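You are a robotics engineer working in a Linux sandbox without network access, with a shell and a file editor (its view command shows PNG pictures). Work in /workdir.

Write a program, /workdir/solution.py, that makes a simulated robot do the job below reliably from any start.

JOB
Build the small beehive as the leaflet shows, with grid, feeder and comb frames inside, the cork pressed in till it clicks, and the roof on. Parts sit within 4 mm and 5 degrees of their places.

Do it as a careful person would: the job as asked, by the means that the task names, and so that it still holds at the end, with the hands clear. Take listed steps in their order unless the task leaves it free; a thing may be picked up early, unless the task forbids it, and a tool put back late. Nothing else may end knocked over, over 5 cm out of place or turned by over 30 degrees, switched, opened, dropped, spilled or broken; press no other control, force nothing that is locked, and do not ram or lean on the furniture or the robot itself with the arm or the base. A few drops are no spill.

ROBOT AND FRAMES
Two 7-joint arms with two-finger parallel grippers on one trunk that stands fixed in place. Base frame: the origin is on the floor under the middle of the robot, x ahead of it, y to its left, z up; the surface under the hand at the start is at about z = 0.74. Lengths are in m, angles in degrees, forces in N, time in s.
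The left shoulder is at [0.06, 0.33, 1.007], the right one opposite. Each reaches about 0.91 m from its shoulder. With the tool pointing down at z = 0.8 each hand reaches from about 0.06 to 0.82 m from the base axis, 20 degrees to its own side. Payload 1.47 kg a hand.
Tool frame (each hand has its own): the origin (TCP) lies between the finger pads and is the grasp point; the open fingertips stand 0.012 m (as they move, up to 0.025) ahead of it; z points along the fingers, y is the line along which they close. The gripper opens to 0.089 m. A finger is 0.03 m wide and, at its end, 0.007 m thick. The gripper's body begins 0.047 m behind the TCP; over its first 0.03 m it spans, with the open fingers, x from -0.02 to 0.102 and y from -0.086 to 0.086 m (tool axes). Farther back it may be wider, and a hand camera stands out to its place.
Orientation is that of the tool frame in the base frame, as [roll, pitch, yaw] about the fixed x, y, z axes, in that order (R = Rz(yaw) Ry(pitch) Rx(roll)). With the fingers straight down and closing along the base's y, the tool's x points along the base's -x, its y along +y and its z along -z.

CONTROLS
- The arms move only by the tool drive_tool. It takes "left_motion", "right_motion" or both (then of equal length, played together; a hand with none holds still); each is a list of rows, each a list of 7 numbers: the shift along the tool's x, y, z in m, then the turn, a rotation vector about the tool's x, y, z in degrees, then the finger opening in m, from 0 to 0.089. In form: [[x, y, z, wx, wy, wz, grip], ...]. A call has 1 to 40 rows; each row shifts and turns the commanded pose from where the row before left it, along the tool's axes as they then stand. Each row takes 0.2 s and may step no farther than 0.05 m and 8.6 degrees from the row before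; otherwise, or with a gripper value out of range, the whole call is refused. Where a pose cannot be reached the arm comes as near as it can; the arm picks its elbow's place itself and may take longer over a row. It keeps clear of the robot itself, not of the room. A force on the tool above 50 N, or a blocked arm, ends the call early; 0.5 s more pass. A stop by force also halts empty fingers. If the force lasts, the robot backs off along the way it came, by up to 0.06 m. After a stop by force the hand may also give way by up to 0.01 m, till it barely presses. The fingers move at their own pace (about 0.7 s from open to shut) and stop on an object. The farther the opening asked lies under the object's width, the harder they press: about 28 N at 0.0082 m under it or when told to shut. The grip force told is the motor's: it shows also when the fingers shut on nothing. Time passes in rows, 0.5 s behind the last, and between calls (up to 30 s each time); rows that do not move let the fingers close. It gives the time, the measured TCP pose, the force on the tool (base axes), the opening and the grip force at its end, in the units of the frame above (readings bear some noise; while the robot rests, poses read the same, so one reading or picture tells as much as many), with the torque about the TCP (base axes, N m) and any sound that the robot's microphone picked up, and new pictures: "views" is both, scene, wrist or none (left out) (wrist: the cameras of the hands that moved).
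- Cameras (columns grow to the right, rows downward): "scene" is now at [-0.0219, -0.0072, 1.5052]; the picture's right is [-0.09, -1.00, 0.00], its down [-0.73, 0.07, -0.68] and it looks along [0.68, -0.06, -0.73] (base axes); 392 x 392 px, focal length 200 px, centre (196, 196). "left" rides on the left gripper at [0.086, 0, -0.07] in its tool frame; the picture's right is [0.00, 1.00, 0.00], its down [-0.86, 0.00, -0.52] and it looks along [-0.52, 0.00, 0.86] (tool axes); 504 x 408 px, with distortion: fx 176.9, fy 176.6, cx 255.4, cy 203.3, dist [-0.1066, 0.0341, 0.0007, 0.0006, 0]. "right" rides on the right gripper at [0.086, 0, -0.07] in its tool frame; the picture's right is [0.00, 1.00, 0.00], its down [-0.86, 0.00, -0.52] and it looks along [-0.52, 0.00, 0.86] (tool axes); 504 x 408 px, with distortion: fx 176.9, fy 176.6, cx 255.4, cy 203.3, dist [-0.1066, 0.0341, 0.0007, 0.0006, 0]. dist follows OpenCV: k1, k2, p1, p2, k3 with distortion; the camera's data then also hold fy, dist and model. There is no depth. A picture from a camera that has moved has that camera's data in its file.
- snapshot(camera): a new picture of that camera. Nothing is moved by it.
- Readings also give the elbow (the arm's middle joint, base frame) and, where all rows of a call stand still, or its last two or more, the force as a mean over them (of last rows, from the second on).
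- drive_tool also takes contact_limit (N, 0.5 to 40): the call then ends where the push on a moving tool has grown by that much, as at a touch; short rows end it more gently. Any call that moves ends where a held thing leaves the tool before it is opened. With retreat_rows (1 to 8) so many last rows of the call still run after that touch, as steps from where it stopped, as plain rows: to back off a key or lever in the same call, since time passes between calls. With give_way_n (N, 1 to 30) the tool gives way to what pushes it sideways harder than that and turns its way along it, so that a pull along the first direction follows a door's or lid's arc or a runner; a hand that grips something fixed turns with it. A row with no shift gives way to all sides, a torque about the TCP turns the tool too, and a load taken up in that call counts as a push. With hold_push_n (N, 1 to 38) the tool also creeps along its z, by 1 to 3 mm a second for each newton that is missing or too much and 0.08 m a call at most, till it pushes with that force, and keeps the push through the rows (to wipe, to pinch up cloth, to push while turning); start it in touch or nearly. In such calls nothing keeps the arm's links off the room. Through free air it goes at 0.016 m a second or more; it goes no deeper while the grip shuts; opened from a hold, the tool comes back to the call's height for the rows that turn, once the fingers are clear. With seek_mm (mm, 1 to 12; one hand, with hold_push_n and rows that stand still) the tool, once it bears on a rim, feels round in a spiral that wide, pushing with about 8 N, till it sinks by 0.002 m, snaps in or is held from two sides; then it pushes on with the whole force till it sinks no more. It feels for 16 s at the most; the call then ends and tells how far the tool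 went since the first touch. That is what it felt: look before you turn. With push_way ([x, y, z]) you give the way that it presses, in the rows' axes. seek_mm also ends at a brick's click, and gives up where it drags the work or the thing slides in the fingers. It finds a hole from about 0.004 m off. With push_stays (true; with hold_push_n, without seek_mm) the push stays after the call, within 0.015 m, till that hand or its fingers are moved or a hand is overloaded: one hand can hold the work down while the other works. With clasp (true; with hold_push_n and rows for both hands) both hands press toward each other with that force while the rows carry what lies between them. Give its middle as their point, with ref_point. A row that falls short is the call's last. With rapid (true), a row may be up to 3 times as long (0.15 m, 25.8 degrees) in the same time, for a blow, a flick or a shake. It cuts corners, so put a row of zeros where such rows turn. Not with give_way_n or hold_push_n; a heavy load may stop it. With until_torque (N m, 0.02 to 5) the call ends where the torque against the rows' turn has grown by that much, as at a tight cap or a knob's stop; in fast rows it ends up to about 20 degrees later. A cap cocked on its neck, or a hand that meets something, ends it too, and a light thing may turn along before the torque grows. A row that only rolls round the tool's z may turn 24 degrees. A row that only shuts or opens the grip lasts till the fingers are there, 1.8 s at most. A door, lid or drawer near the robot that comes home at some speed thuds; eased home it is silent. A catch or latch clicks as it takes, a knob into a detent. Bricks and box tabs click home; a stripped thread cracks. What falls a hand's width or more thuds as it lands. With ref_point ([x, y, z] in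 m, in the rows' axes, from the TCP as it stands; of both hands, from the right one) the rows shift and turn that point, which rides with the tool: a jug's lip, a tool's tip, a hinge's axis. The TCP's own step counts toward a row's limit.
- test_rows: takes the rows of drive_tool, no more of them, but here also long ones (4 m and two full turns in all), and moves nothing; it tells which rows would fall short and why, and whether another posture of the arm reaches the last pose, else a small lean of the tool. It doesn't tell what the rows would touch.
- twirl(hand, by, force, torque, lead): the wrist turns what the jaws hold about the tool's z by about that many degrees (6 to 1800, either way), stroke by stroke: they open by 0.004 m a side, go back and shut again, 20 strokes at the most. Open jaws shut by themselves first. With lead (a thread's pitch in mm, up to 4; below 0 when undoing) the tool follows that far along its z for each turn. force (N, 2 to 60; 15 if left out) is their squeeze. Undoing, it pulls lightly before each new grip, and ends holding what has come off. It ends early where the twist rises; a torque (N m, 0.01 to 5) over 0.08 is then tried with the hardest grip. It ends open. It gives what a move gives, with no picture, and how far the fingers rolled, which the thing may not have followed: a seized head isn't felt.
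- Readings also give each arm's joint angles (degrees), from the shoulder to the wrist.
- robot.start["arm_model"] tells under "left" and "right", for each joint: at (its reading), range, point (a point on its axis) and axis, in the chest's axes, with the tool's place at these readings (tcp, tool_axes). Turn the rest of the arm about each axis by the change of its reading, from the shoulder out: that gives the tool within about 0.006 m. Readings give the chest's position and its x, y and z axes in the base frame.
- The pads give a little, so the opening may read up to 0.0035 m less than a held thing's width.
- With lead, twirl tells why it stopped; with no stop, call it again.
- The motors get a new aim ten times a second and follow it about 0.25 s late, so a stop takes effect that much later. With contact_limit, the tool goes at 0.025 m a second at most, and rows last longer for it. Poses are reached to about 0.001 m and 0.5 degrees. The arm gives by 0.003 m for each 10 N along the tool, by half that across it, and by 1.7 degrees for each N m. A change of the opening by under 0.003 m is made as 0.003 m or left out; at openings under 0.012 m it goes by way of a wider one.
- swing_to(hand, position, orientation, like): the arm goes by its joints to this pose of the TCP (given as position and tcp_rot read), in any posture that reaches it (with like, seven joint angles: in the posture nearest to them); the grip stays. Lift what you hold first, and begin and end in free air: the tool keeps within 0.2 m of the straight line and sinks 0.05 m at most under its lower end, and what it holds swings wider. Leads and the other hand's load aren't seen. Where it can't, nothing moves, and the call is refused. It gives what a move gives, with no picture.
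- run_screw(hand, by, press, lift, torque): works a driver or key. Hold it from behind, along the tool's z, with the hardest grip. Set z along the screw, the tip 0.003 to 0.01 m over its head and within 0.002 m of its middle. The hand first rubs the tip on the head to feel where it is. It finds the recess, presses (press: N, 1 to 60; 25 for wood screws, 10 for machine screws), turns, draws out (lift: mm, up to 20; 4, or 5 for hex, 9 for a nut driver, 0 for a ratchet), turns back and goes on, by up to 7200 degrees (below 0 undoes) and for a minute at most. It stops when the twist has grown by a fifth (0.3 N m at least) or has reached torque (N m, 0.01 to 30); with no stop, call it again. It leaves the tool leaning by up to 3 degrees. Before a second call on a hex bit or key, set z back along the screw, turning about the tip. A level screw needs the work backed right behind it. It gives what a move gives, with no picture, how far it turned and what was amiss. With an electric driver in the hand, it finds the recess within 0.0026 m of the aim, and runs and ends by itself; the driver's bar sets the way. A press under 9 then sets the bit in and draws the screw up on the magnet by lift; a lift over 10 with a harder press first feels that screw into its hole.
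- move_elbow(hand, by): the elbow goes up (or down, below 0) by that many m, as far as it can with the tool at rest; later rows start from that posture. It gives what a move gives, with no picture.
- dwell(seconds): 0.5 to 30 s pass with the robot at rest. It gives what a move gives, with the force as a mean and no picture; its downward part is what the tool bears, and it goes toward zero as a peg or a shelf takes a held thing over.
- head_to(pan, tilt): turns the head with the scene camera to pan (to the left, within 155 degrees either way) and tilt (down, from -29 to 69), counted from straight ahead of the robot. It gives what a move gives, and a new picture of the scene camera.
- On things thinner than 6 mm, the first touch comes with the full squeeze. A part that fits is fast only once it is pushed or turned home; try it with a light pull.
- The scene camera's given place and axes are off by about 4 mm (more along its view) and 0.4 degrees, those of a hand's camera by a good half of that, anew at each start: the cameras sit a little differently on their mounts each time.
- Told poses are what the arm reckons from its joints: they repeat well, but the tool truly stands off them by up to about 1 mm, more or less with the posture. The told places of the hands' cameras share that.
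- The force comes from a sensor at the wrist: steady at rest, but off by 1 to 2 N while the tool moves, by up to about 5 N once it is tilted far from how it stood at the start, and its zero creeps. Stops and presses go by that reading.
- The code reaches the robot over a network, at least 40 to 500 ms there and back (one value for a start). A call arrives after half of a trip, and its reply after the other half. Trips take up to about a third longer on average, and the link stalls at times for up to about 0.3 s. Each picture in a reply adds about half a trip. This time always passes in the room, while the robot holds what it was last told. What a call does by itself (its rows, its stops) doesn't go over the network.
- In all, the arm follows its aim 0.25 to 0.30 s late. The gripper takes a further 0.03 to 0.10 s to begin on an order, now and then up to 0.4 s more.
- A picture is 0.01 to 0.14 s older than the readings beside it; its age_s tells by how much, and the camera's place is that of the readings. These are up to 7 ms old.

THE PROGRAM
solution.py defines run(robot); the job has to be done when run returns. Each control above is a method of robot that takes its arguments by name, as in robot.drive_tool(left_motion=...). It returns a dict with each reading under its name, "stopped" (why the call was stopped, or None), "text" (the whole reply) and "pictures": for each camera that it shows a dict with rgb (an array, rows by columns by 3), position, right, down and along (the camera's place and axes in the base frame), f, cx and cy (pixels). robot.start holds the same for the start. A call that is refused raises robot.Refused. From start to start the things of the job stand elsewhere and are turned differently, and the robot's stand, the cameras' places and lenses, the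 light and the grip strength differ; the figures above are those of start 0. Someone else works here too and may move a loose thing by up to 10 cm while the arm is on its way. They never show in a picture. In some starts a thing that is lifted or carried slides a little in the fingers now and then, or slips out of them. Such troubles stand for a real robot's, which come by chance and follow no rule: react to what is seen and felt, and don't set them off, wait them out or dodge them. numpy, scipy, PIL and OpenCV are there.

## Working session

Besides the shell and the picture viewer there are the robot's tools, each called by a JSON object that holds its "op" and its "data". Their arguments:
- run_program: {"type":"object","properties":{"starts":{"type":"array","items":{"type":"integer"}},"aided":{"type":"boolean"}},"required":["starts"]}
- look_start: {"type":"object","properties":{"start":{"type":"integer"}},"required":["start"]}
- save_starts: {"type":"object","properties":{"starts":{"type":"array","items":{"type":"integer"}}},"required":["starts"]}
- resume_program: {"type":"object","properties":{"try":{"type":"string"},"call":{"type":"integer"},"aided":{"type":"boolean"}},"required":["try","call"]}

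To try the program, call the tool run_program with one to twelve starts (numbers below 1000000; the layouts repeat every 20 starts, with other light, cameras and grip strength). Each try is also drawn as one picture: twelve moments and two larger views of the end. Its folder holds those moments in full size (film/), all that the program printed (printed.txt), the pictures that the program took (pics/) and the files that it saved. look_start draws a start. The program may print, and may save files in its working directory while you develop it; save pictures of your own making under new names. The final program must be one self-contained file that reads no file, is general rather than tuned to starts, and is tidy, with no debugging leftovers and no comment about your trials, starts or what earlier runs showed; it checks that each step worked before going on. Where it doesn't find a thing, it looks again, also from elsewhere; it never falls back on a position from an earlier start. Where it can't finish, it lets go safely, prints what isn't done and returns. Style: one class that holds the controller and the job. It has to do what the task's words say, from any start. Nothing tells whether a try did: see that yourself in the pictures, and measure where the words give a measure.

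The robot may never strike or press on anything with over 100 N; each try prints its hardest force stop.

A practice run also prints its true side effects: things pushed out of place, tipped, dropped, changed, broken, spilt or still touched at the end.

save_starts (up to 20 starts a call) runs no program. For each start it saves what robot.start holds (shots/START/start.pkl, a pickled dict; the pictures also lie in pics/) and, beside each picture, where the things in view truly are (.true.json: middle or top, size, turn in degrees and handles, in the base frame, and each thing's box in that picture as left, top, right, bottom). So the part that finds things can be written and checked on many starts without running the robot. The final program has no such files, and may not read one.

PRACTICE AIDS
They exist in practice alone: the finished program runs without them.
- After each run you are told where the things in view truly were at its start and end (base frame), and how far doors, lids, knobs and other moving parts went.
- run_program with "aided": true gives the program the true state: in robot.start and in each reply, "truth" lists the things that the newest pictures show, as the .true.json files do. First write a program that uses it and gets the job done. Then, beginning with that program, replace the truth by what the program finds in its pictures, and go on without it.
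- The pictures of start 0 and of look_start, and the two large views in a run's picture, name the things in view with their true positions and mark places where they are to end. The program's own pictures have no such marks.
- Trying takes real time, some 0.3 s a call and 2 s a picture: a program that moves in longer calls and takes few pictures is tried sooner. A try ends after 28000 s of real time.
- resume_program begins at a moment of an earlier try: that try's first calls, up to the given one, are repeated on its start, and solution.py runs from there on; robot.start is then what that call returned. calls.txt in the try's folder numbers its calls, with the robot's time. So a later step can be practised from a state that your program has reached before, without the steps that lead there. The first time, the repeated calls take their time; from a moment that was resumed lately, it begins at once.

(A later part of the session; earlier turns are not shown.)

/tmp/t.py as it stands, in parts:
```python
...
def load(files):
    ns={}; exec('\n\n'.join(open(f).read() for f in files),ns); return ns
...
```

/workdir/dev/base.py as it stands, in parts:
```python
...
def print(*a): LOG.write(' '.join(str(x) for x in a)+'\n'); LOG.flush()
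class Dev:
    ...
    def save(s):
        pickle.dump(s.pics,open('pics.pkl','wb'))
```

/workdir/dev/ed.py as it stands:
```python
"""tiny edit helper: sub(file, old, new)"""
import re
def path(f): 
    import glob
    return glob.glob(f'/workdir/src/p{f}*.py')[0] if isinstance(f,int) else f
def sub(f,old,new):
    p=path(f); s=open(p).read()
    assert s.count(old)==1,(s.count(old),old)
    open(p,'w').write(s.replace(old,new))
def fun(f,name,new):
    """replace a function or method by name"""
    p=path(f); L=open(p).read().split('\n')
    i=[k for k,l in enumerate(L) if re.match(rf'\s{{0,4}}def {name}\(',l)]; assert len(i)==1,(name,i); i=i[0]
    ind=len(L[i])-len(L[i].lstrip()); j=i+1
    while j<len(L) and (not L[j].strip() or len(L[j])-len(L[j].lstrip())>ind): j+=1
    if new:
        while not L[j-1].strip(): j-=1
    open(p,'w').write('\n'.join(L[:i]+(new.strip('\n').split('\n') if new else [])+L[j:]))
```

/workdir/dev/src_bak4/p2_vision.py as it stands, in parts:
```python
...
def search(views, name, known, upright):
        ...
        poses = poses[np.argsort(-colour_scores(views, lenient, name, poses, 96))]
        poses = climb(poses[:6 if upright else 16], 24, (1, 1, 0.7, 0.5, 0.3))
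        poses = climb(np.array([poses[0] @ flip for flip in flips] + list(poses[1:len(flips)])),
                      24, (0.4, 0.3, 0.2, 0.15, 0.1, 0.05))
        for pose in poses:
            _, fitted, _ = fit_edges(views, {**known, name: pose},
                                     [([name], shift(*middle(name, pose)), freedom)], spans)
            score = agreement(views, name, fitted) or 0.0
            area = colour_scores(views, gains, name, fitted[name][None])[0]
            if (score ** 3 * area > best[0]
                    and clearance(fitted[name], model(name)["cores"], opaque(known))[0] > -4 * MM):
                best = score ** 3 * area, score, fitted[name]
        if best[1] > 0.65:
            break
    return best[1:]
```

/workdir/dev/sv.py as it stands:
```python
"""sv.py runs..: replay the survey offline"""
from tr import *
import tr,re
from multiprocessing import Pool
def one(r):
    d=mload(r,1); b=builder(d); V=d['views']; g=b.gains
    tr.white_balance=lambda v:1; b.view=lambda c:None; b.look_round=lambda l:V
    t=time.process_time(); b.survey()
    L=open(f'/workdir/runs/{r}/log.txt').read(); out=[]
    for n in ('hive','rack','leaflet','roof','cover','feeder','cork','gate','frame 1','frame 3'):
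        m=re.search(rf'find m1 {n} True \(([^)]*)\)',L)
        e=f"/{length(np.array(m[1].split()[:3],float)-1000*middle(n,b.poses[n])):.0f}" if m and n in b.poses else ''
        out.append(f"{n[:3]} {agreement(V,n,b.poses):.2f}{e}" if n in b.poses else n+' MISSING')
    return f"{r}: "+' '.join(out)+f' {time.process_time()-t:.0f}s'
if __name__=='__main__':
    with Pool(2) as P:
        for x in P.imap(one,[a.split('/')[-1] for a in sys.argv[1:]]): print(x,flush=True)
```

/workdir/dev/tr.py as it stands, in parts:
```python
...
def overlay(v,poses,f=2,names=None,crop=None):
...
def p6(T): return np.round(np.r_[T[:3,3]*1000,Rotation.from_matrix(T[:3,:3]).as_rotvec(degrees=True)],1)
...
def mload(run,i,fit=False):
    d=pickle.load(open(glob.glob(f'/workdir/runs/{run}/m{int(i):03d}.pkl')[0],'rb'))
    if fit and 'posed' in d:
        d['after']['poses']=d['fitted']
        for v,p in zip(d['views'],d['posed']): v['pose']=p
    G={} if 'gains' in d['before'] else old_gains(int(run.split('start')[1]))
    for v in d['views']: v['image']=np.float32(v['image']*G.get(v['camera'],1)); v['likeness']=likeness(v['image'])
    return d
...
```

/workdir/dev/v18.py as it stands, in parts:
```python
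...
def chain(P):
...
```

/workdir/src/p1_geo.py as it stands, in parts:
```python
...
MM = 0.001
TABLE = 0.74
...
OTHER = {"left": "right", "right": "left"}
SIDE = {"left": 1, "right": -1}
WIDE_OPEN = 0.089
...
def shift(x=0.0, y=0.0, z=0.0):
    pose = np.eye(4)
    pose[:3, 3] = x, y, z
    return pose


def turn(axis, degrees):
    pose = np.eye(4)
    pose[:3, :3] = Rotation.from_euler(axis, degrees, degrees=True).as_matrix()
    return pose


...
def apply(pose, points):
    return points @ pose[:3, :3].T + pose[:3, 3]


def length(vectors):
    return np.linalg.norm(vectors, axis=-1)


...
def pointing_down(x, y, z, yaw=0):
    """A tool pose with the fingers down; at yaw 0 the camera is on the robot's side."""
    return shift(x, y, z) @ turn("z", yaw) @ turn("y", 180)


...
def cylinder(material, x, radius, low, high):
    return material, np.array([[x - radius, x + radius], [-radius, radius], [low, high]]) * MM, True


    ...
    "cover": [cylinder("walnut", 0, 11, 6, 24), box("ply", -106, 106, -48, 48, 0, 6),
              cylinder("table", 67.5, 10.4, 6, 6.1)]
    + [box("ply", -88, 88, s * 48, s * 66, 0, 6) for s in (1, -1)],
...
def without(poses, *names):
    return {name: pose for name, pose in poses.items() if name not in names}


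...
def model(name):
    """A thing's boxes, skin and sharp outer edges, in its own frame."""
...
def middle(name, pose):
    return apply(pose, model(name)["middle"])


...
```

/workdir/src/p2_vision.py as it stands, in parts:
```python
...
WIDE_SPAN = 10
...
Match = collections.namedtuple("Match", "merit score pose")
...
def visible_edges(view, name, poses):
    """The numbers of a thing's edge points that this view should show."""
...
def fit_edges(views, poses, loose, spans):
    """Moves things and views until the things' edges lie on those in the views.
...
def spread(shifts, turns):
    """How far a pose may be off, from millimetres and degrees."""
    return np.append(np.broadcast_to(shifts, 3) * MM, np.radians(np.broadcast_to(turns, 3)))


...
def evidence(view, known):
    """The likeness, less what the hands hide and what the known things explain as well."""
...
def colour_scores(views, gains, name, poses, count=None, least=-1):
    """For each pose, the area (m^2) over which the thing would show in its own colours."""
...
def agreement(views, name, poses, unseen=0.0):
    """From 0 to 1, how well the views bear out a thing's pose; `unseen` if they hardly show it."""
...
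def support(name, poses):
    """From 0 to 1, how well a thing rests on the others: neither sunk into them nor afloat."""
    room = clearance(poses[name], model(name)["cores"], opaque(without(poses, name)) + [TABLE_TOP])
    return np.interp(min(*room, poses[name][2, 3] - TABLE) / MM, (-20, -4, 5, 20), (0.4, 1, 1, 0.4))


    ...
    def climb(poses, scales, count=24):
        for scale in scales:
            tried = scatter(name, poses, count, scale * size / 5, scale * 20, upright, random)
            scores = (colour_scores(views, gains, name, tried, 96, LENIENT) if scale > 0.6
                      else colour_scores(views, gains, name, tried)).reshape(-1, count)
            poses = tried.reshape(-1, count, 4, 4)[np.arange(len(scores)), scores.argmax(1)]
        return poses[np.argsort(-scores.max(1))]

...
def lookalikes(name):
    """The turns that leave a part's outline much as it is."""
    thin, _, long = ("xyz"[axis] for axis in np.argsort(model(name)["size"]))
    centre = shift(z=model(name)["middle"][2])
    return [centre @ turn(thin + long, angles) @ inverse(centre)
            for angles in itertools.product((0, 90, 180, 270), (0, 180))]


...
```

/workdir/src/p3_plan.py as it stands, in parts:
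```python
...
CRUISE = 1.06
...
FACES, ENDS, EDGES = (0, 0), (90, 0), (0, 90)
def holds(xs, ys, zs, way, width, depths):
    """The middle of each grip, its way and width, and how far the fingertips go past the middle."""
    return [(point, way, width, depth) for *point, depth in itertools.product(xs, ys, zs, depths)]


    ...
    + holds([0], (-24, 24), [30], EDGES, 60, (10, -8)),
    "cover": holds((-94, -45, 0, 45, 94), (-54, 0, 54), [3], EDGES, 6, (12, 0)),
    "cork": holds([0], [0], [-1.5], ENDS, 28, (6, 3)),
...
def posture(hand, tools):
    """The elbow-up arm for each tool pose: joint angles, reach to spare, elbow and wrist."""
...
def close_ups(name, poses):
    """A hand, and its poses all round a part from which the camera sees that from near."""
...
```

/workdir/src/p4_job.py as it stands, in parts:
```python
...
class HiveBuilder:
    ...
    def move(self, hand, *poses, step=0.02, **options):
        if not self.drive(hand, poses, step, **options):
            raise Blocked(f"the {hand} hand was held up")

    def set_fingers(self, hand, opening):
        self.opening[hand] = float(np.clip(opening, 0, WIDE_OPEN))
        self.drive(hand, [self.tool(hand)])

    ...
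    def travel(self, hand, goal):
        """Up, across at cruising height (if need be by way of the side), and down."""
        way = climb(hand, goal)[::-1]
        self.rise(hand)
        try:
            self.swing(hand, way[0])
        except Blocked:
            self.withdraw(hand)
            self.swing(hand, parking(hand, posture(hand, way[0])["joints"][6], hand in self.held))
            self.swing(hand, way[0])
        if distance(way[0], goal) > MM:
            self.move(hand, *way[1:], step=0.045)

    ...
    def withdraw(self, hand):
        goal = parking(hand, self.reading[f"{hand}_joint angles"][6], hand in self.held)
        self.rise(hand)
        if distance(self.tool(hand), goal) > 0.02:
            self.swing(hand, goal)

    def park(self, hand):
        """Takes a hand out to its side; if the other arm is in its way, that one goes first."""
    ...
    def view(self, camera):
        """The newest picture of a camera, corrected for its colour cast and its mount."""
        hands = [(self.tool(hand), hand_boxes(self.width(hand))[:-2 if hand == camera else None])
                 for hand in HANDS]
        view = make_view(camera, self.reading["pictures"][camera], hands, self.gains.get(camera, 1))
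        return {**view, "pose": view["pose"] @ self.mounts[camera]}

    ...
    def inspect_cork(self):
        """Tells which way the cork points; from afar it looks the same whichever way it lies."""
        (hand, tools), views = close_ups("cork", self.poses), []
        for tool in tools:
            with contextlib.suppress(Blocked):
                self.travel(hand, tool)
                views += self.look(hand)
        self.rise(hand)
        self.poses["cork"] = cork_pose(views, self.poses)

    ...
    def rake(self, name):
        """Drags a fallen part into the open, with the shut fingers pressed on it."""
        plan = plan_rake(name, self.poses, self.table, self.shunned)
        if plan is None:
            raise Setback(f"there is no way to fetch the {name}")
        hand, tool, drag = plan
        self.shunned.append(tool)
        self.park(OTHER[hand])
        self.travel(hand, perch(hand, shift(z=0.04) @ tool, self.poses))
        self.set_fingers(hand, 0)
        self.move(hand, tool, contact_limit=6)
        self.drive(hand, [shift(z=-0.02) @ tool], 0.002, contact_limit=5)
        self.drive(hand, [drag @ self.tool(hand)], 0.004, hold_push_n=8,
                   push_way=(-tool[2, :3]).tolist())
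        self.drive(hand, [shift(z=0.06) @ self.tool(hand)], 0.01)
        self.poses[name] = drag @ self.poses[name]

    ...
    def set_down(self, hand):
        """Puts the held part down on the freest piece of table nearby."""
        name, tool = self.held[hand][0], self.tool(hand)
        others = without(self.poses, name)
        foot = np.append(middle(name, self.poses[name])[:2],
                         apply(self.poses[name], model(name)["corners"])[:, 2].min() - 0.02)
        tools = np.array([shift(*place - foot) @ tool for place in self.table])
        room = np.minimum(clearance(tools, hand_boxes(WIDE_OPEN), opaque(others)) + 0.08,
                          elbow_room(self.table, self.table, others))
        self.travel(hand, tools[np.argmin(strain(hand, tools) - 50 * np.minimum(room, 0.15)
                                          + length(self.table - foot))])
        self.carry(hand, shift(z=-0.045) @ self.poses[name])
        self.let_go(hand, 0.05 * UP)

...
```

```bash
cd /workdir/dev; export OMP_NUM_THREADS=1 OPENBLAS_NUM_THREADS=1 PYTHONPATH=.:$PYTHONPATH
python - <<'E'
from ed import *
sub(4,'''        (hand, tools), views = close_ups("cork", self.poses), []
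''','''        (hand, tools), views = close_ups("cork", self.poses), []
        self.park(OTHER[hand])
''')
sub(4,'''        name, tool = self.held[hand][0], self.tool(hand)
        others = without''','''        self.park(OTHER[hand])
        name, tool = self.held[hand][0], self.tool(hand)
        others = without''')
fun(4,'rise','''
    def cruise(self, hand):
        """The height at which a hand and what it holds pass over the hive, however they turn."""
        if hand not in self.held:
            return CRUISE
        name, in_hand, _ = self.held[hand]
        return max(CRUISE, TABLE + 0.15 + length(apply(in_hand, model(name)["corners"])).max())

    def rise(self, hand, height=None):
        """Up to a height, where an empty hand opens to clear its camera's view."""
        height = height or self.cruise(hand)
        if self.tool(hand)[2, 3] < height - 0.02:
            self.move(hand, *climb(hand, self.tool(hand), height=height)[1:], step=0.045)
        if hand not in self.held and self.opening[hand] < WIDE_OPEN:
            self.set_fingers(hand, WIDE_OPEN)

    def parking(self, hand, roll):
        """A tool pose at the hand's own side (over the table if laden), its wrist near `roll`."""
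        x, y, yaw = (0.52, 0.46, 196) if hand in self.held else (0.3, 0.52, 218)
        return pointing_down(x, y * SIDE[hand], self.cruise(hand),
                             (yaw + np.clip(roll, -140, 140)) * SIDE[hand])
''')
fun(3,'parking','')
sub(4,'way = climb(hand, goal)[::-1]','way = climb(hand, goal, height=self.cruise(hand))[::-1]')
sub(4,'parking(hand, posture(hand, way[0])["joints"][6], hand in self.held)','self.parking(hand, posture(hand, way[0])["joints"][6])')
sub(4,'parking(hand, self.reading[f"{hand}_joint angles"][6], hand in self.held)','self.parking(hand, self.reading[f"{hand}_joint angles"][6])')
E
grep -n "^def " ../src/p2_vision.py; sed -n '/^def resting/,$p' ../src/p2_vision.py
```

```text
43:def make_view(camera, picture, hands, gains=1):
57:def project(view, points):
70:def in_picture(view, pixels, border=5):
74:def sample(image, pixels):
80:def opaque(poses):
84:def visible(view, points, poses):
90:def white_balance(view):
103:def visible_edges(view, name, poses):
113:def colour_steps(view, name, pose, shown, span):
147:def levers(frame, points, slopes):
153:def best_leap(rows, weights, state, group):
175:def fit_edges(views, poses, loose, spans):
225:def spread(shifts, turns):
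230:def likeness(image):
241:def layers(materials):
245:def lookup(table, layer, pixels):
251:def outline(view, pose, boxes):
262:def evidence(view, known):
279:def colour_scores(views, gains, name, poses, count=None, least=-1):
292:def agreement(views, name, poses, unseen=0.0):
314:def support(name, poses):
320:def overlap(name, other, poses):
324:def refit(views, poses, name, loose):
339:def scatter(name, poses, count, shifts, degrees, upright, random):
354:def table_places(views, gains, step, least=-1):
367:def likely_spots(views, gains, name, upright, near, random):
388:def landing(name, pose, known):
395:def resting(name, pose):
404:def first_guesses(name, start, upright, random):
416:def search(views, name, known, upright):
471:def cork_pose(views, poses):
486:def lookalikes(name):
494:def flipped(name, pose, axis):
500:def right_way_up(name, pose, former):
def resting(name, pose):
    """The part on the table, on those faces of its hull that are most nearly turned down."""
    normals = np.unique(ConvexHull(model(name)["corners"]).equations[:, :3].round(2), axis=0)
    normals, centre = unit(normals) @ pose[:3, :3].T, shift(*middle(name, pose))
    for normal in normals[np.argsort(normals[:, 2])[:3]]:
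        tipping = nudge([0, 0, 0.02, *unit(np.cross([0, 0, 1], normal)) * np.arccos(-normal[2])])
        yield landing(name, centre @ tipping @ inverse(centre) @ pose, {})


def first_guesses(name, start, upright, random):
    """Many poses about a spot; of a thing that may have fallen, half lie level on some side."""
    size, centre = np.sort(model(name)["size"])[1], shift(*model(name)["middle"])
    poses = scatter(name, start[None], 1500, size / 4, 180, upright, random)
    if upright:
        return poses
    sides = start @ centre @ SIDES @ inverse(centre)
    level = scatter(name, sides, 250, size / 4, 180, True, random)
    level[:, 2, 3] += random.uniform(-0.08, 0.02, len(level))
    return np.vstack([poses, scatter(name, level, 1, 0, 0, False, random)])


def search(views, name, known, upright):
    """Finds a thing on the table.  Gives its agreement and its pose."""
    random = np.random.default_rng(int(views[0]["image"].sum()))
    former, known = known.get(name), without(known, name)
    gains = [evidence(view, known) for view in views]
    size = np.sort(model(name)["size"])[1]
    stray = max(5, size ** 2 / MM / 2)
    freedom = spread((stray, stray, 0), (0, 0, 5)) if upright else spread(stray, 10)
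    spans = (3 * WIDE_SPAN, 2 * WIDE_SPAN, 3, 2) if size > 0.12 else (5, 3, 2)
    centre = shift(*model(name)["skin"][0].mean(0))
    if name == "leaflet":
        variants = np.array([shift(x=x) for x in (0, -0.1, 0.1)])
    else:
        variants = centre @ [turn("z", yaw) @ side for side in SIDES[:1 if upright else 6]
                             for yaw in range(0, 360, 180 if upright else 90)] @ inverse(centre)

    def climb(poses, scales, count=24):
        for scale in scales:
            tried = scatter(name, poses, count, scale * size / 5, scale * 20, upright, random)
            scores = (colour_scores(views, gains, name, tried, 96, LENIENT) if scale > 0.6
                      else colour_scores(views, gains, name, tried)).reshape(-1, count)
            poses = tried.reshape(-1, count, 4, 4)[np.arange(len(scores)), scores.argmax(1)]
        return poses[np.argsort(-scores.max(1))]

    def fit(pose, *leaps):
        _, fitted, _ = fit_edges(views, {**known, name: pose},
                                 [([name], shift(*middle(name, pose)), freedom)], leaps + spans)
        score = agreement(views, name, fitted) * support(name, fitted)
        merit = score ** 3 * colour_scores(views, gains, name, fitted[name][None])[0]
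        if name == "blue wall":
            # Its bare face must not win over the one with the thin rails just for being plain.
            merit *= sum(len(visible_edges(view, name, fitted)) for view in views)
        return Match(merit, score, fitted[name])

    def best_of(*matches):
        return max(matches, key=lambda match: match.merit)

    below = [] if upright or former is None else [landing(name, former, known)]
    best = best_of(Match(0.0, 0.0, None), *(fit(pose, WIDE_SPAN) for pose in below))
    for start in itertools.chain(below, likely_spots(views, gains, name, upright, below, random)):
        poses = first_guesses(name, start, upright, random)
        poses = poses[np.argsort(-colour_scores(views, gains, name, poses, 96, LENIENT))]
        poses = climb(poses[:6 if upright else 16], (1, 1, 0.7, 0.5, 0.3))
        poses = climb(np.vstack([poses[0] @ variants, poses[1:3]]), (0.6, 0.6, 0.4))
        match = best_of(*map(fit, climb(poses[:7], (0.3, 0.2, 0.15, 0.1, 0.05))))
        if not upright and match.score > LIKELY:
            match = best_of(match, *(fit(match.pose @ other, WIDE_SPAN)
                                     for other in lookalikes(name)))
            match = best_of(match, *map(fit, resting(name, match.pose)))
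        best = best_of(best, match)
        if best.score > CERTAIN:
            break
    return best.score, best.pose


def cork_pose(views, poses):
    """How close views show the cork: upright, on its side or head or, if clearly so, aslant."""
    centre, best = shift(*middle("cork", poses["cork"])), (SURE, poses["cork"])
    slack = [([number], None, spread(0.6, 0.1)) for number in range(len(views))]
    for pitch, yaw in [(0, 0), (180, 0), *itertools.product((30, 60, 90), range(0, 360, 20))]:
        aslant = pitch % 90 > 0
        start = centre @ turn("xz", (pitch, yaw)) @ shift(*-model("cork")["middle"])
        loose = [(["cork"], centre, spread((4, 4, 2), (8 * aslant, 8 * aslant, 10))), *slack]
        posed, fitted, _ = fit_edges(views, {**poses, "cork": start}, loose, (6, 4, 3, 2, 2))
        score = agreement(posed, "cork", fitted) - 0.06 * aslant
        if score > best[0]:
            best = score, fitted["cork"]
    return best[1]


def lookalikes(name):
    """The turns that leave a part's outline much as it is."""
    thin, _, long = ("xyz"[axis] for axis in np.argsort(model(name)["size"]))
    centre = shift(z=model(name)["middle"][2])
    return [centre @ turn(thin + long, angles) @ inverse(centre)
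            for angles in itertools.product((0, 90, 180, 270), (0, 180))]


def flipped(name, pose, axis):
    """A part turned over within its outline."""
    centre = shift(z=model(name)["middle"][2])
    return pose @ centre @ turn(axis, 180) @ inverse(centre)


def right_way_up(name, pose, former):
    """A plate that looks the same upside down has its foot low, and near where it came down."""
    if kind(name) not in ("white wall", "grid"):
        return pose
    former = pose if former is None else former
    return min(pose, flipped(name, pose, "x"),
               key=lambda way: length((way - former)[:2, 3]) + 3 * way[2, 3])
```

```bash
cd /workdir/dev; export OMP_NUM_THREADS=1 OPENBLAS_NUM_THREADS=1 PYTHONPATH=.:$PYTHONPATH
sed -n '/^def colour_scores/,/^def scatter/p' ../src/p2_vision.py
cat > v20.py <<'E'
"""lookalike table: v20.py RUN m name"""
from tr import *
from PIL import Image
d=mload(sys.argv[1],sys.argv[2]); name=sys.argv[3]; views=d['views']
P=pickle.load(open(f'/workdir/runs/{sys.argv[1]}/m{int(sys.argv[4]):03d}.pkl','rb'))['before']['poses']
known=without(P,name); gains=[evidence(v,known) for v in views]; size=np.sort(model(name)['size'])[1]
spans=(3*WIDE_SPAN,2*WIDE_SPAN,3,2) if size>.12 else (5,3,2); R=[]
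for o in lookalikes(name):
    pose=P[name]@o
    _,f,_=fit_edges(views,{**known,name:pose},[([name],shift(*middle(name,pose)),spread(max(5,size**2/MM/2),10))],(WIDE_SPAN,)+spans)
    a,s,c=agreement(views,name,f),support(name,f),colour_scores(views,gains,name,f[name][None])[0]
    print(p6(f[name]@shift(*model(name)['middle'])),f[name][:3,2].round(2),f'{a:.2f} {s:.2f} {c:.1f} {(a*s)**3*c:.1f}'); R.append(f)
px=[len(visible_edges(v,name,P)) for v in views]; idx=np.argsort(px)[::-1][:4]
Image.fromarray(np.vstack([np.hstack([overlay(views[i],f,3,[name],(330,300)) for i in idx]) for f in (R[0],)])).save('/tmp/a.png')
E
python v20.py 053_start504 64 cover 65
```

```text
def colour_scores(views, gains, name, poses, count=None, least=-1):
    """For each pose, the area (m^2) over which the thing would show in its own colours."""
    points, normals, owner, area = model(name)["skin"]
    layer = layers(model(name)["materials"])[owner[:count]]
    turned = poses[:, :3, :3].transpose(0, 2, 1)
    points, normals = points[:count] @ turned + poses[:, None, :3, 3], normals[:count] @ turned
    scores = np.zeros(len(poses))
    for view, gain in zip(views, gains):
        facing = np.maximum((unit(view["pose"][:3, 3] - points) * normals).sum(2), 0)
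        scores += (facing * np.maximum(lookup(gain, layer, project(view, points)), least)).sum(1)
    return scores * area


def agreement(views, name, poses, unseen=0.0):
    """From 0 to 1, how well the views bear out a thing's pose; `unseen` if they hardly show it."""
    found = expected = 0.0
    colours = []
    points, normals, owner, _ = model(name)["skin"]
    points = apply(poses[name], points + 0.3 * MM * normals)
    layer = layers(model(name)["materials"])[owner]
    for view in views:
        edges = visible_edges(view, name, poses)
        if len(edges):
            _, _, misses, weights = colour_steps(view, name, poses[name], edges, 1)
            found += ((np.abs(misses) < 1.1) & (weights > 0.03)).any(1).sum()
            expected += len(edges)
        facing = (unit(view["pose"][:3, 3] - points) * (normals @ poses[name][:3, :3].T)).sum(1)
        shown = (facing > 0.2) & visible(view, points, poses)
        colours.extend(lookup(view["likeness"], layer, project(view, points))[shown] > -0.9)
    if expected < 15 or len(colours) < 3:
        return unseen
    suits = (sum(colours) + 10) / (len(colours) + 10)
    return found / expected * np.clip(suits / 0.7, 0.5, 1)


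def support(name, poses):
    """From 0 to 1, how well a thing rests on the others: neither sunk into them nor afloat."""
    room = clearance(poses[name], model(name)["cores"], opaque(without(poses, name)) + [TABLE_TOP])
    return np.interp(min(*room, poses[name][2, 3] - TABLE) / MM, (-20, -4, 5, 20), (0.4, 1, 1, 0.4))


def overlap(name, other, poses):
    return -gap(poses[name], model(name)["cores"], poses[other], model(other)["cores"])[0]


def refit(views, poses, name, loose):
    """Fits a thing nearby, unless the views bear it out better farther off, or slid along z."""
    (_, frame, freedom), best = loose[0], (-1.0, views, poses)
    for slide, *spans in ((0, 4), (0, WIDE_SPAN), (0, 2 * WIDE_SPAN, WIDE_SPAN), (2, WIDE_SPAN),
                          (4, WIDE_SPAN)):
        if slide and (best[0] > 0.8 or not freedom[2]):
            break
        start = shift(*frame[:3, 2] * slide * freedom[2]) @ poses[name]
        fitted = fit_edges(views, {**poses, name: start}, loose, (*spans, 2))[:2]
        score = agreement(fitted[0], name, fitted[1])
        if score > best[0] + 0.03:
            best = score, *fitted
    return best[1:]


def scatter(name, poses, count, shifts, degrees, upright, random):
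[ 494.9 -289.9  760.5  150.7  -83.4   17.9] [ 0.12 -0.2  -0.97] 0.93 1.00 0.1 0.1
[ 492.6 -286.2  777.6   -7.2  -12.3  -57.6] [-0.12  0.2   0.97] 0.91 1.00 0.1 0.1
[ 548.4 -299.5  770.8  -48.9  168.2  -20.9] [ 0.13 -0.21 -0.97] 0.24 1.00 -0.0 -0.0
[ 496.4 -287.1  758.2  -21.4  -13.8   38.7] [-0.33  0.26  0.91] 0.19 0.40 0.0 0.0
[ 494.9 -289.9  760.5   81.3  146.8  -10.1] [ 0.12 -0.2  -0.97] 0.93 1.00 0.1 0.1
[ 492.7 -286.2  777.7  -14.4    8.4  121.4] [-0.12  0.2   0.97] 0.77 1.00 0.1 0.0
[ 497.9 -285.1  752.5  160.8   25.3   -2.1] [ 0.02 -0.3  -0.96] 0.13 0.89 0.0 0.0
[ 491.1 -304.2  756.7  -33.   -31.3 -149.2] [0.31 0.45 0.84] 0.19 0.40 0.0 0.0
```

View /tmp/a.png

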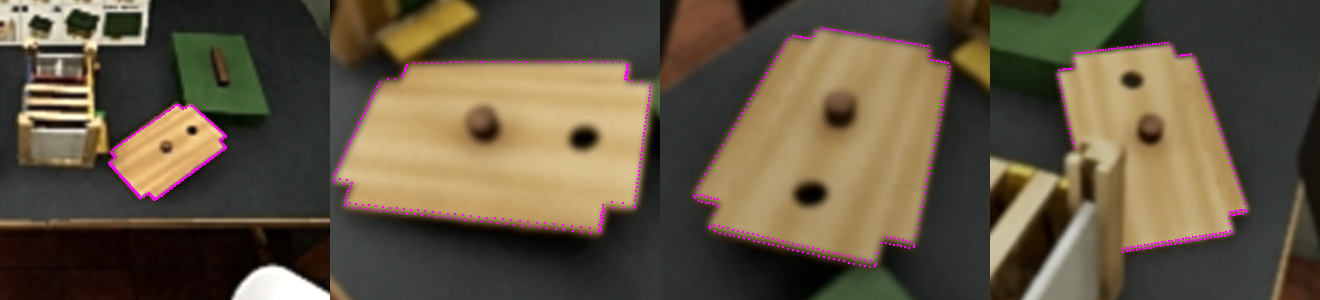

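```bash
cd /workdir/dev; export OMP_NUM_THREADS=1 OPENBLAS_NUM_THREADS=1 PYTHONPATH=.:$PYTHONPATH
sed -n '/^def cylinder/,/^$/p;/^def model/,/^def hand_boxes/p' ../src/p1_geo.py | head -90
python - <<'E'
from ed import *
sub(1,'cylinder("table", 67.5, 10.4, 6, 6.1)','cylinder("table", 67.5, 10.4, -0.1, 6.1)')
sub(2,'''        if name == "blue wall":
            # Its bare face must not win over the one with the thin rails just for being plain.
''','''        if name in ("blue wall", "cover"):
            # The bare face must not win over the one with rails or a knob just for being plain.
''')
sub('v20.py',"{c:.1f} {(a*s)**3*c:.1f}","{c:.3f} {(a*s)**3*c*sum(len(visible_edges(v,name,f)) for v in views):.1f}")
E
python v20.py 053_start504 64 cover 65 | sed -n '1p;2p;5p;6p'; python v20.py 053_start504 73 cover 74 | sed -n '1p;2p;5p;6p'
```

```text
def cylinder(material, x, radius, low, high):
    return material, np.array([[x - radius, x + radius], [-radius, radius], [low, high]]) * MM, True

def model(name):
    """A thing's boxes, skin and sharp outer edges, in its own frame."""
    materials, boxes, rounds = (np.array(column) for column in zip(*SHAPES[kind(name)]))
    cores = boxes.copy()
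    cores[rounds, :2] = boxes[rounds, :2] * 0.7 + boxes[rounds, :2].mean(2, keepdims=True) * 0.3
    edges = []
    for material, limits, is_round in zip(materials, boxes, rounds):
        rows = solid_edges(limits, is_round)
        points, first, second = rows[:, 0], rows[:, 2] * 0.4 * MM, rows[:, 3] * 0.4 * MM
        alike = cores[materials == material]
        edges.append(rows[~(contains(alike, points + first - second).any(1)
                            | contains(alike, points - first + second).any(1)
                            | contains(cores, points + first + second).any(1))])
    points = corners(boxes).reshape(-1, 3)
    return {"materials": materials, "boxes": boxes, "rounds": rounds, "cores": cores,
            "edges": np.vstack(edges), "edge materials": materials.repeat([*map(len, edges)]),
            "skin": skin((boxes + cores) / 2), "corners": points,
            "middle": (points.min(0) + points.max(0)) / 2, "size": np.ptp(points, axis=0)}


def middle(name, pose):
    return apply(pose, model(name)["middle"])


def fingertip(opening):
    """How far the fingertips stand ahead of the TCP; they swing on links of 55 mm."""
    return np.sqrt(0.055 ** 2 - (opening / 2 - 0.009) ** 2) - 0.030


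def pads(tool, opening):
    """A frame between the finger pads, with its z the way a part would slide under its weight."""
    slope = np.degrees(np.arctan2(-tool[2, 0], -tool[2, 2]))
    return tool @ shift(z=fingertip(opening) - 0.01) @ turn("y", slope)


def hand_boxes(opening):
[ 494.9 -289.8  760.4  150.7  -83.4   17.8] [ 0.12 -0.2  -0.97] 0.92 1.00 0.096 128.6
[ 492.7 -286.2  777.6   -7.2  -12.3  -57.6] [-0.12  0.2   0.97] 0.92 1.00 0.078 123.9
[ 494.9 -289.8  760.5   81.3  146.8  -10.1] [ 0.12 -0.2  -0.97] 0.75 1.00 0.082 62.7
[ 492.7 -286.2  777.7  -14.4    8.4  121.4] [-0.12  0.2   0.97] 0.77 1.00 0.075 75.1
[ 524.6 -311.5  762.5  -26.9  168.8  -23.8] [ 0.17 -0.25 -0.95] 0.93 1.00 0.091 118.8
[ 521.5 -307.1  779.6   10.6  -22.6 -160.2] [-0.17  0.25  0.95] 0.79 1.00 0.089 84.7
[ 524.6 -311.6  762.6  161.8   25.8   10.7] [ 0.17 -0.25 -0.95] 0.81 1.00 0.087 73.4
[ 521.6 -307.1  779.6  -15.9   -7.4   18. ] [-0.17  0.25  0.95] 0.69 1.00 0.082 49.2
```

View /tmp/a.png

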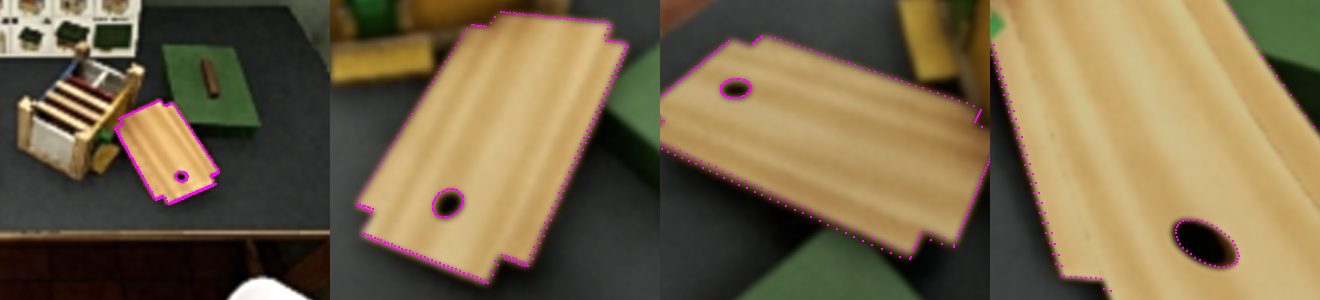

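```bash
cd /workdir/dev; export OMP_NUM_THREADS=1 OPENBLAS_NUM_THREADS=1 PYTHONPATH=.:$PYTHONPATH
python - <<'E'
from ed import *
sub(2,'''        merit = score ** 3 * colour_scores(views, gains, name, fitted[name][None])[0]
        if name in ("blue wall", "cover"):
            # The bare face must not win over the one with rails or a knob just for being plain.
            merit *= sum(len(visible_edges(view, name, fitted)) for view in views)
        return Match(merit, score, fitted[name])
''','''        area = colour_scores(views, gains, name, fitted[name][None])[0]
        edges = sum(len(visible_edges(view, name, fitted)) for view in views)
        # A bare face must not win over the one with the rails or the knob just for being plain.
        extent = {"blue wall": area * edges, "cover": edges}.get(name, area)
        return Match(score ** 3 * extent, score, fitted[name])
''')
E
cd ..; awk '/STEP gate/{f=1} f' runs/053_start511/log.txt | grep -v 'find m[0-9]* \(hive\|leaflet\|roof\|cork\|cover\)' | grep -v '   \. swing\|INPLACE\| route' | awk '!/   \. /||/hold_push/' | cut -c1-190 | uniq | head -60
```

```text
[423 956s] STEP gate cpu 129
[423 956s]  plan gate inf
[423 956s]  plan gate 7.8 left w3 lean0 (-27.5 0.0 28.0 0.0 90.0 0.0) right w18 lean0 (0.0 -22.0 77.0 127.3 127.3 -0.0)
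[423 956s]  plan gate inf
[430 979s]  m55 l | hive 0.87 (-1.4 -1.5 -0.0 0.0 0.0 0.1) 
[433 983s]  m56 l | hive 0.88 (0.2 -0.2 -0.0 0.0 0.0 0.0) 
[435 988s]  took hive w 0.0261 force 28.2
[470 1063s]  find m57 rack True (559.9 209.9 771.5 0.0 0.0 -83.8) 0.86
[470 1063s]  find m57 gate True (730.3 62.5 753.8 106.0 -9.7 -95.3) 0.82
[470 1063s]  plan gate 8.0 left w3 lean0 (-27.5 0.0 28.0 0.0 90.0 0.0) right w18 lean0 (0.0 -22.0 77.0 127.3 127.3 -0.0)
[474 1089s]  m58 l | gate 0.79 (0.5 0.7 -0.8 -0.0 -0.2 0.2) 
[477 1094s]  m59 ll | gate 0.70 (0.2 0.0 0.1 -0.0 -0.2 0.0) 
[479 1098s]  took gate w 0.0027 force 24.7
[481 1103s]  plan gate 6.5 left w3 lean0 (-27.5 0.0 28.0 -0.0 90.0 0.0) right w18 lean0 (0.0 -22.0 77.0 127.3 127.3 -0.0)
[482 1106s] FORCED DROP gate 0.44 (701.8 143.6 959.2 75.5 10.4 -91.8)
[483 1108s]   ! heard: thud, thud ['heard']
[484 1109s] SETBACK the gate was dropped on purpose
[515 1172s]  find m60 rack True (559.9 209.5 771.5 0.0 0.0 -83.9) 0.85
[515 1172s]  find m60 gate True (576.7 38.9 750.4 65.5 61.2 70.0) 0.90
[515 1172s]  plan gate inf
[522 1226s]    . drive l 25 {'hold_push_n': 8} [0.4914, 0.0599, 0.7792] F [6.7, -0.6, 8.8] M [0.3, -0.03, -0.1] w 0.0
[523 1228s] SETBACK the gate lay where it could not be gripped
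[556 1293s]  find m61 rack True (560.0 209.2 771.5 0.0 0.0 -83.9) 0.85
[556 1293s]  find m61 gate True (575.9 43.4 750.4 65.1 63.0 73.1) 0.95
[556 1293s]  plan gate inf
[562 1344s]    . drive r 35 {'hold_push_n': 8} [0.4317, 0.0295, 0.7691] F [5.2, 1.3, 8.1] M [-0.08, -0.08, -0.04] w 0.0
[563 1346s] SETBACK the gate lay where it could not be gripped
[595 1407s]  find m62 rack True (560.0 209.1 771.5 0.0 0.0 -83.9) 0.85
[595 1407s]  find m62 gate True (575.1 41.1 751.0 75.0 36.4 86.3) 0.86
[595 1407s]  plan gate inf
[603 1462s]    . drive l 18 {'hold_push_n': 8} [0.6438, 0.0526, 0.7899] F [-3.6, -2.6, 7.5] M [0.12, 0.36, -0.13] w 0.0
[604 1464s] SETBACK the gate lay where it could not be gripped
[637 1532s]  find m63 rack True (560.1 209.2 771.5 0.0 0.0 -83.9) 0.85
[637 1532s]  find m63 gate True (644.4 52.0 751.0 66.2 62.9 73.0) 0.97
[637 1532s]  plan gate inf
[643 1575s]    . drive l 10 {'hold_push_n': 8} [0.6718, 0.0707, 0.786] F [-4.2, -3.4, 8.3] M [0.08, 0.26, -0.01] w 0.0
[644 1578s] SETBACK the gate lay where it could not be gripped
[676 1641s]  find m64 rack True (559.9 209.4 771.5 0.0 0.0 -83.9) 0.85
[676 1641s]  find m64 gate True (677.0 59.9 750.7 66.3 63.0 72.9) 0.93
[676 1641s]  plan gate inf
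[683 1681s]    . drive l 10 {'hold_push_n': 8} [0.6405, 0.0613, 0.7824] F [5.0, -1.6, 5.8] M [0.32, 0.09, -0.05] w 0.0
[684 1683s] SETBACK the gate lay where it could not be gripped
[717 1747s]  find m65 rack True (559.9 209.2 771.5 0.0 0.0 -83.9) 0.85
[717 1747s]  find m65 gate True (676.4 59.4 751.1 65.0 63.6 72.0) 0.96
[717 1747s]  plan gate inf
[724 1791s]    . drive l 11 {'hold_push_n': 8} [0.6344, 0.0697, 0.7835] F [6.2, -1.5, 7.4] M [0.35, 0.09, -0.06] w 0.0
[725 1793s] SETBACK the gate lay where it could not be gripped
[757 1857s]  find m66 rack True (560.0 209.3 771.5 0.0 0.0 -83.9) 0.85
[757 1857s]  find m66 gate True (676.6 59.4 750.6 63.3 63.4 72.1) 0.94
[757 1857s]  plan gate inf
[763 1899s]    . drive l 10 {'hold_push_n': 8} [0.6321, 0.0663, 0.7804] F [3.0, -4.5, 5.9] M [0.14, 0.14, -0.03] w 0.0
[764 1901s] SETBACK the gate lay where it could not be gripped
[796 1964s]  find m67 rack True (557.7 211.3 771.5 0.0 0.0 -84.2) 0.86
[796 1964s]  find m67 gate True (672.8 61.3 751.2 77.4 40.4 93.7) 0.87
[796 1964s]  plan gate inf
[803 2007s]    . drive l 10 {'hold_push_n': 8} [0.6303, 0.0589, 0.7775] F [1.1, -1.8, -1.5] M [0.13, 0.13, -0.06] w 0.0
[804 2009s] SETBACK the gate lay where it could not be gripped
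[804 2009s] SETBACK the gate could not be built in
[808 2017s] END ['yellow wall', 'blue wall', 'white wall 2', 'white wall 1', 'grid', 'feeder', 'frame 2', 'frame 1', 'frame 3'] cpu 366 stack (0.192, 100, [-0.0612, -0.4, 1.27])
```

```bash
cd /workdir/dev; export OMP_NUM_THREADS=1 OPENBLAS_NUM_THREADS=1 PYTHONPATH=.:$PYTHONPATH
python v20.py 053_start511 60 gate 61 >/dev/null; cp /tmp/a.png /tmp/b.png; python v20.py 053_start511 64 gate 65 > /dev/null; python -c "
from PIL import Image; import numpy as np
Image.fromarray(np.vstack([np.array(Image.open(f'/tmp/{n}.png')) for n in 'ba'])).save('/tmp/c.png')"; sed -n '/^def hand_boxes/,/^def /p' ../src/p1_geo.py; grep -n -A6 '"rack":' ../src/p1_geo.py | head -12
```

```text
def hand_boxes(opening):
    """Fingers, links, body, wrist and, last, the camera with its strut, in the tool frame."""
    pad, tip = opening / 2 / MM, fingertip(opening) / MM
    limits = [(-x, x, s * (pad + inner), s * (pad + outer), tip - back, tip - front)
              for x, inner, outer, front, back in ((15, 0, 7, 0, 9), (15, 0, 13, 9, 42),
                                                   (13, 2, 28, 42, 60), (13, 2, 50, 54, 95))
              for s in (1, -1)]
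    limits += [(-23, 23, -53, 53, -60, -47), (-30, 30, -53, 53, -95, -60),
               (-38, 38, -53, 53, -175, -95), (-55, -30, -16, 16, -117, -77),
               (-45, 45, -45, 45, -290, -175), (30, 80, -6, 6, -122, -85),
               (70, 108, -14, 14, -95, -60)]
    return np.sort(np.reshape(limits, (-1, 3, 2))) * MM


def gap(poses, boxes, other_pose, other_boxes):
117:    "rack": [box("walnut", -149.5, 149.5, -164.5, 164.5, 0, 15),
118-             box("walnut", -114, -106, 86, 94, 15, 63)]
119-    + [box("walnut", x - half, x + half, y + s * slot, y + s * (slot + 5.3), 15, 26)
120-       for s in (1, -1)
121-       for x, y, half, slot in ((40, 70, 83, 4.9), (40, 135, 83, 4.9), (74, 0, 55, 4.9),
122-                                (-74, 0, 55, 4.9), (-74, -66, 55, 3.9), (74, -66, 50, 5.4),
123-                                (74, -132, 50, 5.4), (-74, -132, 50, 5.4), (-110, 110, 23, 2.7))],
```

View /tmp/c.png

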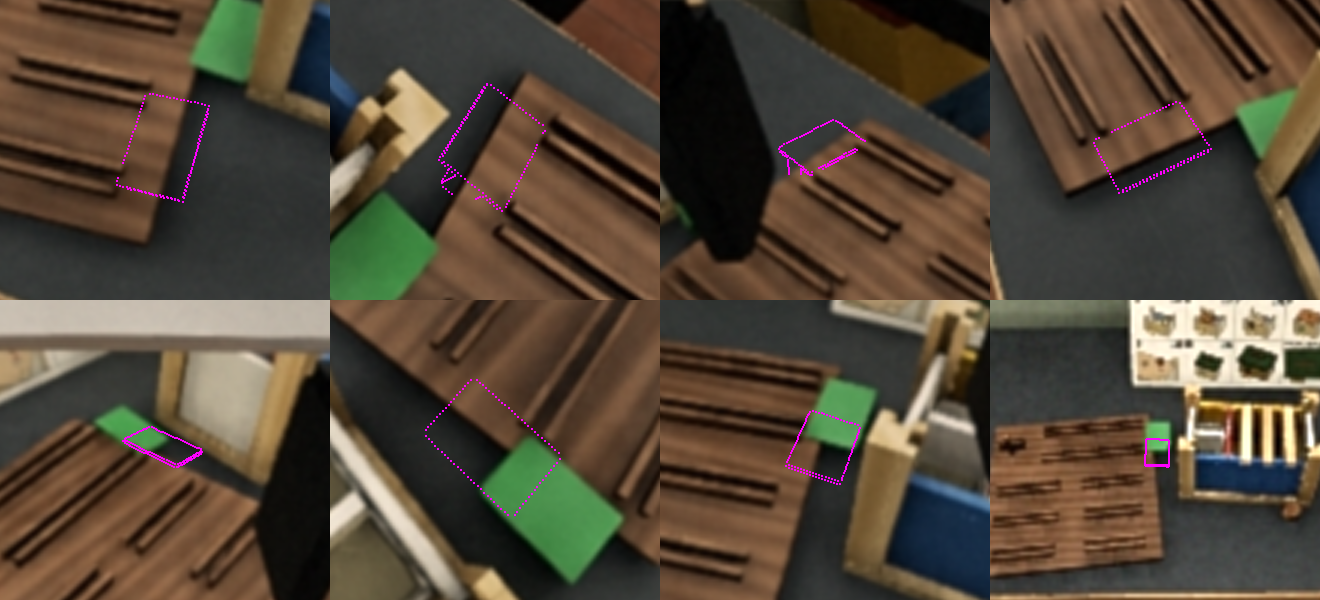

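```bash
cd /workdir/dev; export OMP_NUM_THREADS=1 OPENBLAS_NUM_THREADS=1 PYTHONPATH=.:$PYTHONPATH
python - <<'E'
from ed import *
sub(3,'''    "cover": holds((-94, -45''','''    "gate": holds((-6, 6), [0], [33], EDGES, 66, (3, 5)),
    "cover": holds((-94, -45''')
E
python - <<'E'
import sys; sys.argv[1:]=['gate','1']
from v18 import *
for m in range(57,68):
    d=pickle.load(open(f'/workdir/runs/053_start511/m{m:03d}.pkl','rb'))
for f,at in (('061',(576.7,38.9,750.4,65.5,61.2,70.0)),('063',(575.1,41.1,751.0,75.0,36.4,86.3)),('064',(644.4,52.0,751.0,66.2,62.9,73.0)),('065',(677.0,59.9,750.7,66.3,63.0,72.9)),('065',(730.3,62.5,753.8,106.0,-9.7,-95.3))):
    P=pickle.load(open(f'/workdir/runs/053_start511/m{f}.pkl','rb'))['before']['poses']
    T=shift(*np.array(at[:3])*MM); T[:3,:3]=Rotation.from_rotvec(at[3:],degrees=True).as_matrix()
    print(at,chain({**P,'gate':T@shift(*-model('gate')['middle'])}))
E
cd ..; awk '/STEP gate/{f=1} /FORCED DROP gate/{f=0} f' runs/053_start512/log.txt | grep -v 'find m[0-9]* \(hive\|leaflet\|roof\|cork\|cover\|rack\)' | grep -v '   \. swing\|INPLACE\| route' | awk '!/   \. /||/contact_limit/' | cut -c1-200 | uniq | head -50
```

```text
(576.7, 38.9, 750.4, 65.5, 61.2, 70.0) ('15 r66 l44 r18', 4.1564079430000005)
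(575.1, 41.1, 751.0, 75.0, 36.4, 86.3) ('NONE', 3.149199659999999)
(644.4, 52.0, 751.0, 66.2, 62.9, 73.0) ('10 l66 r18', 3.2583336870000004)
(677.0, 59.9, 750.7, 66.3, 63.0, 72.9) ('10 l66 r18', 2.9757761989999985)
(730.3, 62.5, 753.8, 106.0, -9.7, -95.3) ('8 l3 r18', 2.2043087370000016)
[376 746s] STEP gate cpu 166
[376 746s]  plan gate inf
[376 746s]  plan gate 10.8 left w44 lean3 (0.0 20.3 57.7 74.8 74.8 -65.6) right w18 lean0 (-0.0 -24.6 76.8 -123.4 123.4 8.1)
[376 746s]  plan gate inf
[383 765s]  m52 l | hive 0.87 (2.4 -1.2 0.0 0.0 0.0 0.2) 
[386 769s]  m53 l | hive 0.88 (-0.1 -0.4 0.0 0.0 0.0 0.1) 
[387 772s]    . drive l 3 {'contact_limit': 6} [0.5522, -0.0504, 0.8784] F [0.1, 0.5, 0.3] M [-0.1, 0.03, -0.01] w 0.0361
[388 773s]  took hive w 0.0258 force 28.0
[422 832s]  find m54 gate True (650.8 435.7 745.8 55.4 42.8 65.2) 0.87
[422 832s]  plan gate 11.2 left w44 lean3 (0.0 20.4 55.0 69.3 69.3 -69.3) right w18 lean0 (-0.0 -22.0 77.0 -127.3 127.3 0.0)
[425 853s]  m55 l | gate 1.00 (-0.2 0.4 -0.0 1.1 -0.2 -0.2) 
[428 857s]  m56 ll | gate 0.99 (-0.1 0.5 -0.1 0.9 -0.0 0.5) 
[429 860s]    . drive l 3 {'contact_limit': 6} [0.6584, 0.4346, 0.7863] F [0.0, 1.9, 0.1] M [-0.2, -0.03, -0.05] w 0.0536
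[429 860s] SETBACK the fingers have met something on their way to the gate
[460 911s]  find m57 gate True (650.6 435.8 745.5 56.2 43.0 65.3) 0.90
[460 911s]  plan gate 14.2 left w44 lean3 (0.0 20.4 55.0 69.3 69.3 -69.3) right w18 lean0 (-0.0 -22.0 77.0 -127.3 127.3 0.0)
[463 932s]  m58 l | gate 1.00 (-0.4 0.4 -0.4 0.3 -0.1 0.1) 
[466 936s]  m59 ll | gate 0.99 (0.0 0.5 0.1 0.9 -0.0 0.1) 
[467 939s]    . drive l 3 {'contact_limit': 6} [0.6586, 0.4353, 0.7831] F [-0.2, 3.3, 0.6] M [-0.19, -0.02, -0.05] w 0.0532
[468 941s] SETBACK the fingers have missed the gate
[470 946s] SETBACK the left hand was held up
[501 995s]  find m60 gate True (647.0 435.7 745.5 55.7 43.6 66.7) 0.87
[501 995s]  plan gate 15.3 left w44 lean0 (0.0 18.9 56.8 85.5 -85.5 57.1) right w3 lean0 (19.7 -0.0 0.6 -46.6 0.0 173.9)
[505 1021s]  m61 l | gate 0.84 (-0.2 -0.5 0.6 -0.4 -0.0 0.1) 
[508 1024s]  m62 ll | gate 0.85 (0.0 -0.0 0.1 -0.0 0.0 -0.1) 
[509 1027s]    . drive l 3 {'contact_limit': 6} [0.6576, 0.4332, 0.7887] F [0.6, 0.8, -0.3] M [-0.14, 0.07, 0.01] w 0.054
[509 1027s]   ! stopped in row 3 (left hand): the force on the tool passed its limit at 50 N (the readings are from after the stop); the commanded pose is now the measured one []
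[509 1027s] SETBACK the fingers have met something on their way to the gate
[541 1082s]  find m63 gate True (646.9 435.6 745.6 55.5 43.5 66.7) 0.87
[541 1082s]  plan gate 17.4 left w44 lean3 (0.0 20.3 57.7 74.8 74.8 -65.6) right w18 lean0 (-0.0 -24.6 76.8 -123.4 123.4 8.1)
[544 1105s]  m64 l | gate 1.00 (-0.3 0.0 0.2 0.2 -0.2 -0.3) 
[547 1109s]  m65 ll | gate 1.00 (-0.0 0.7 0.0 1.1 0.1 -0.2) 
[548 1112s]    . drive l 3 {'contact_limit': 6} [0.6582, 0.4351, 0.7854] F [-0.3, 1.4, 0.8] M [-0.15, 0.02, -0.02] w 0.054
[549 1113s]  took gate w 0.0441 force 28.0
[550 1114s]    . drive l 1 {'contact_limit': 15} [0.6577, 0.4338, 0.8006] F [0.4, 0.7, -0.3] M [-0.13, 0.05, -0.03] w 0.0441
[551 1117s]  plan gate 6.4 left w44 lean0 (0.0 20.3 57.7 74.8 74.8 -65.6) right w18 lean0 (-0.0 -24.6 76.8 -123.4 123.4 8.1)
```

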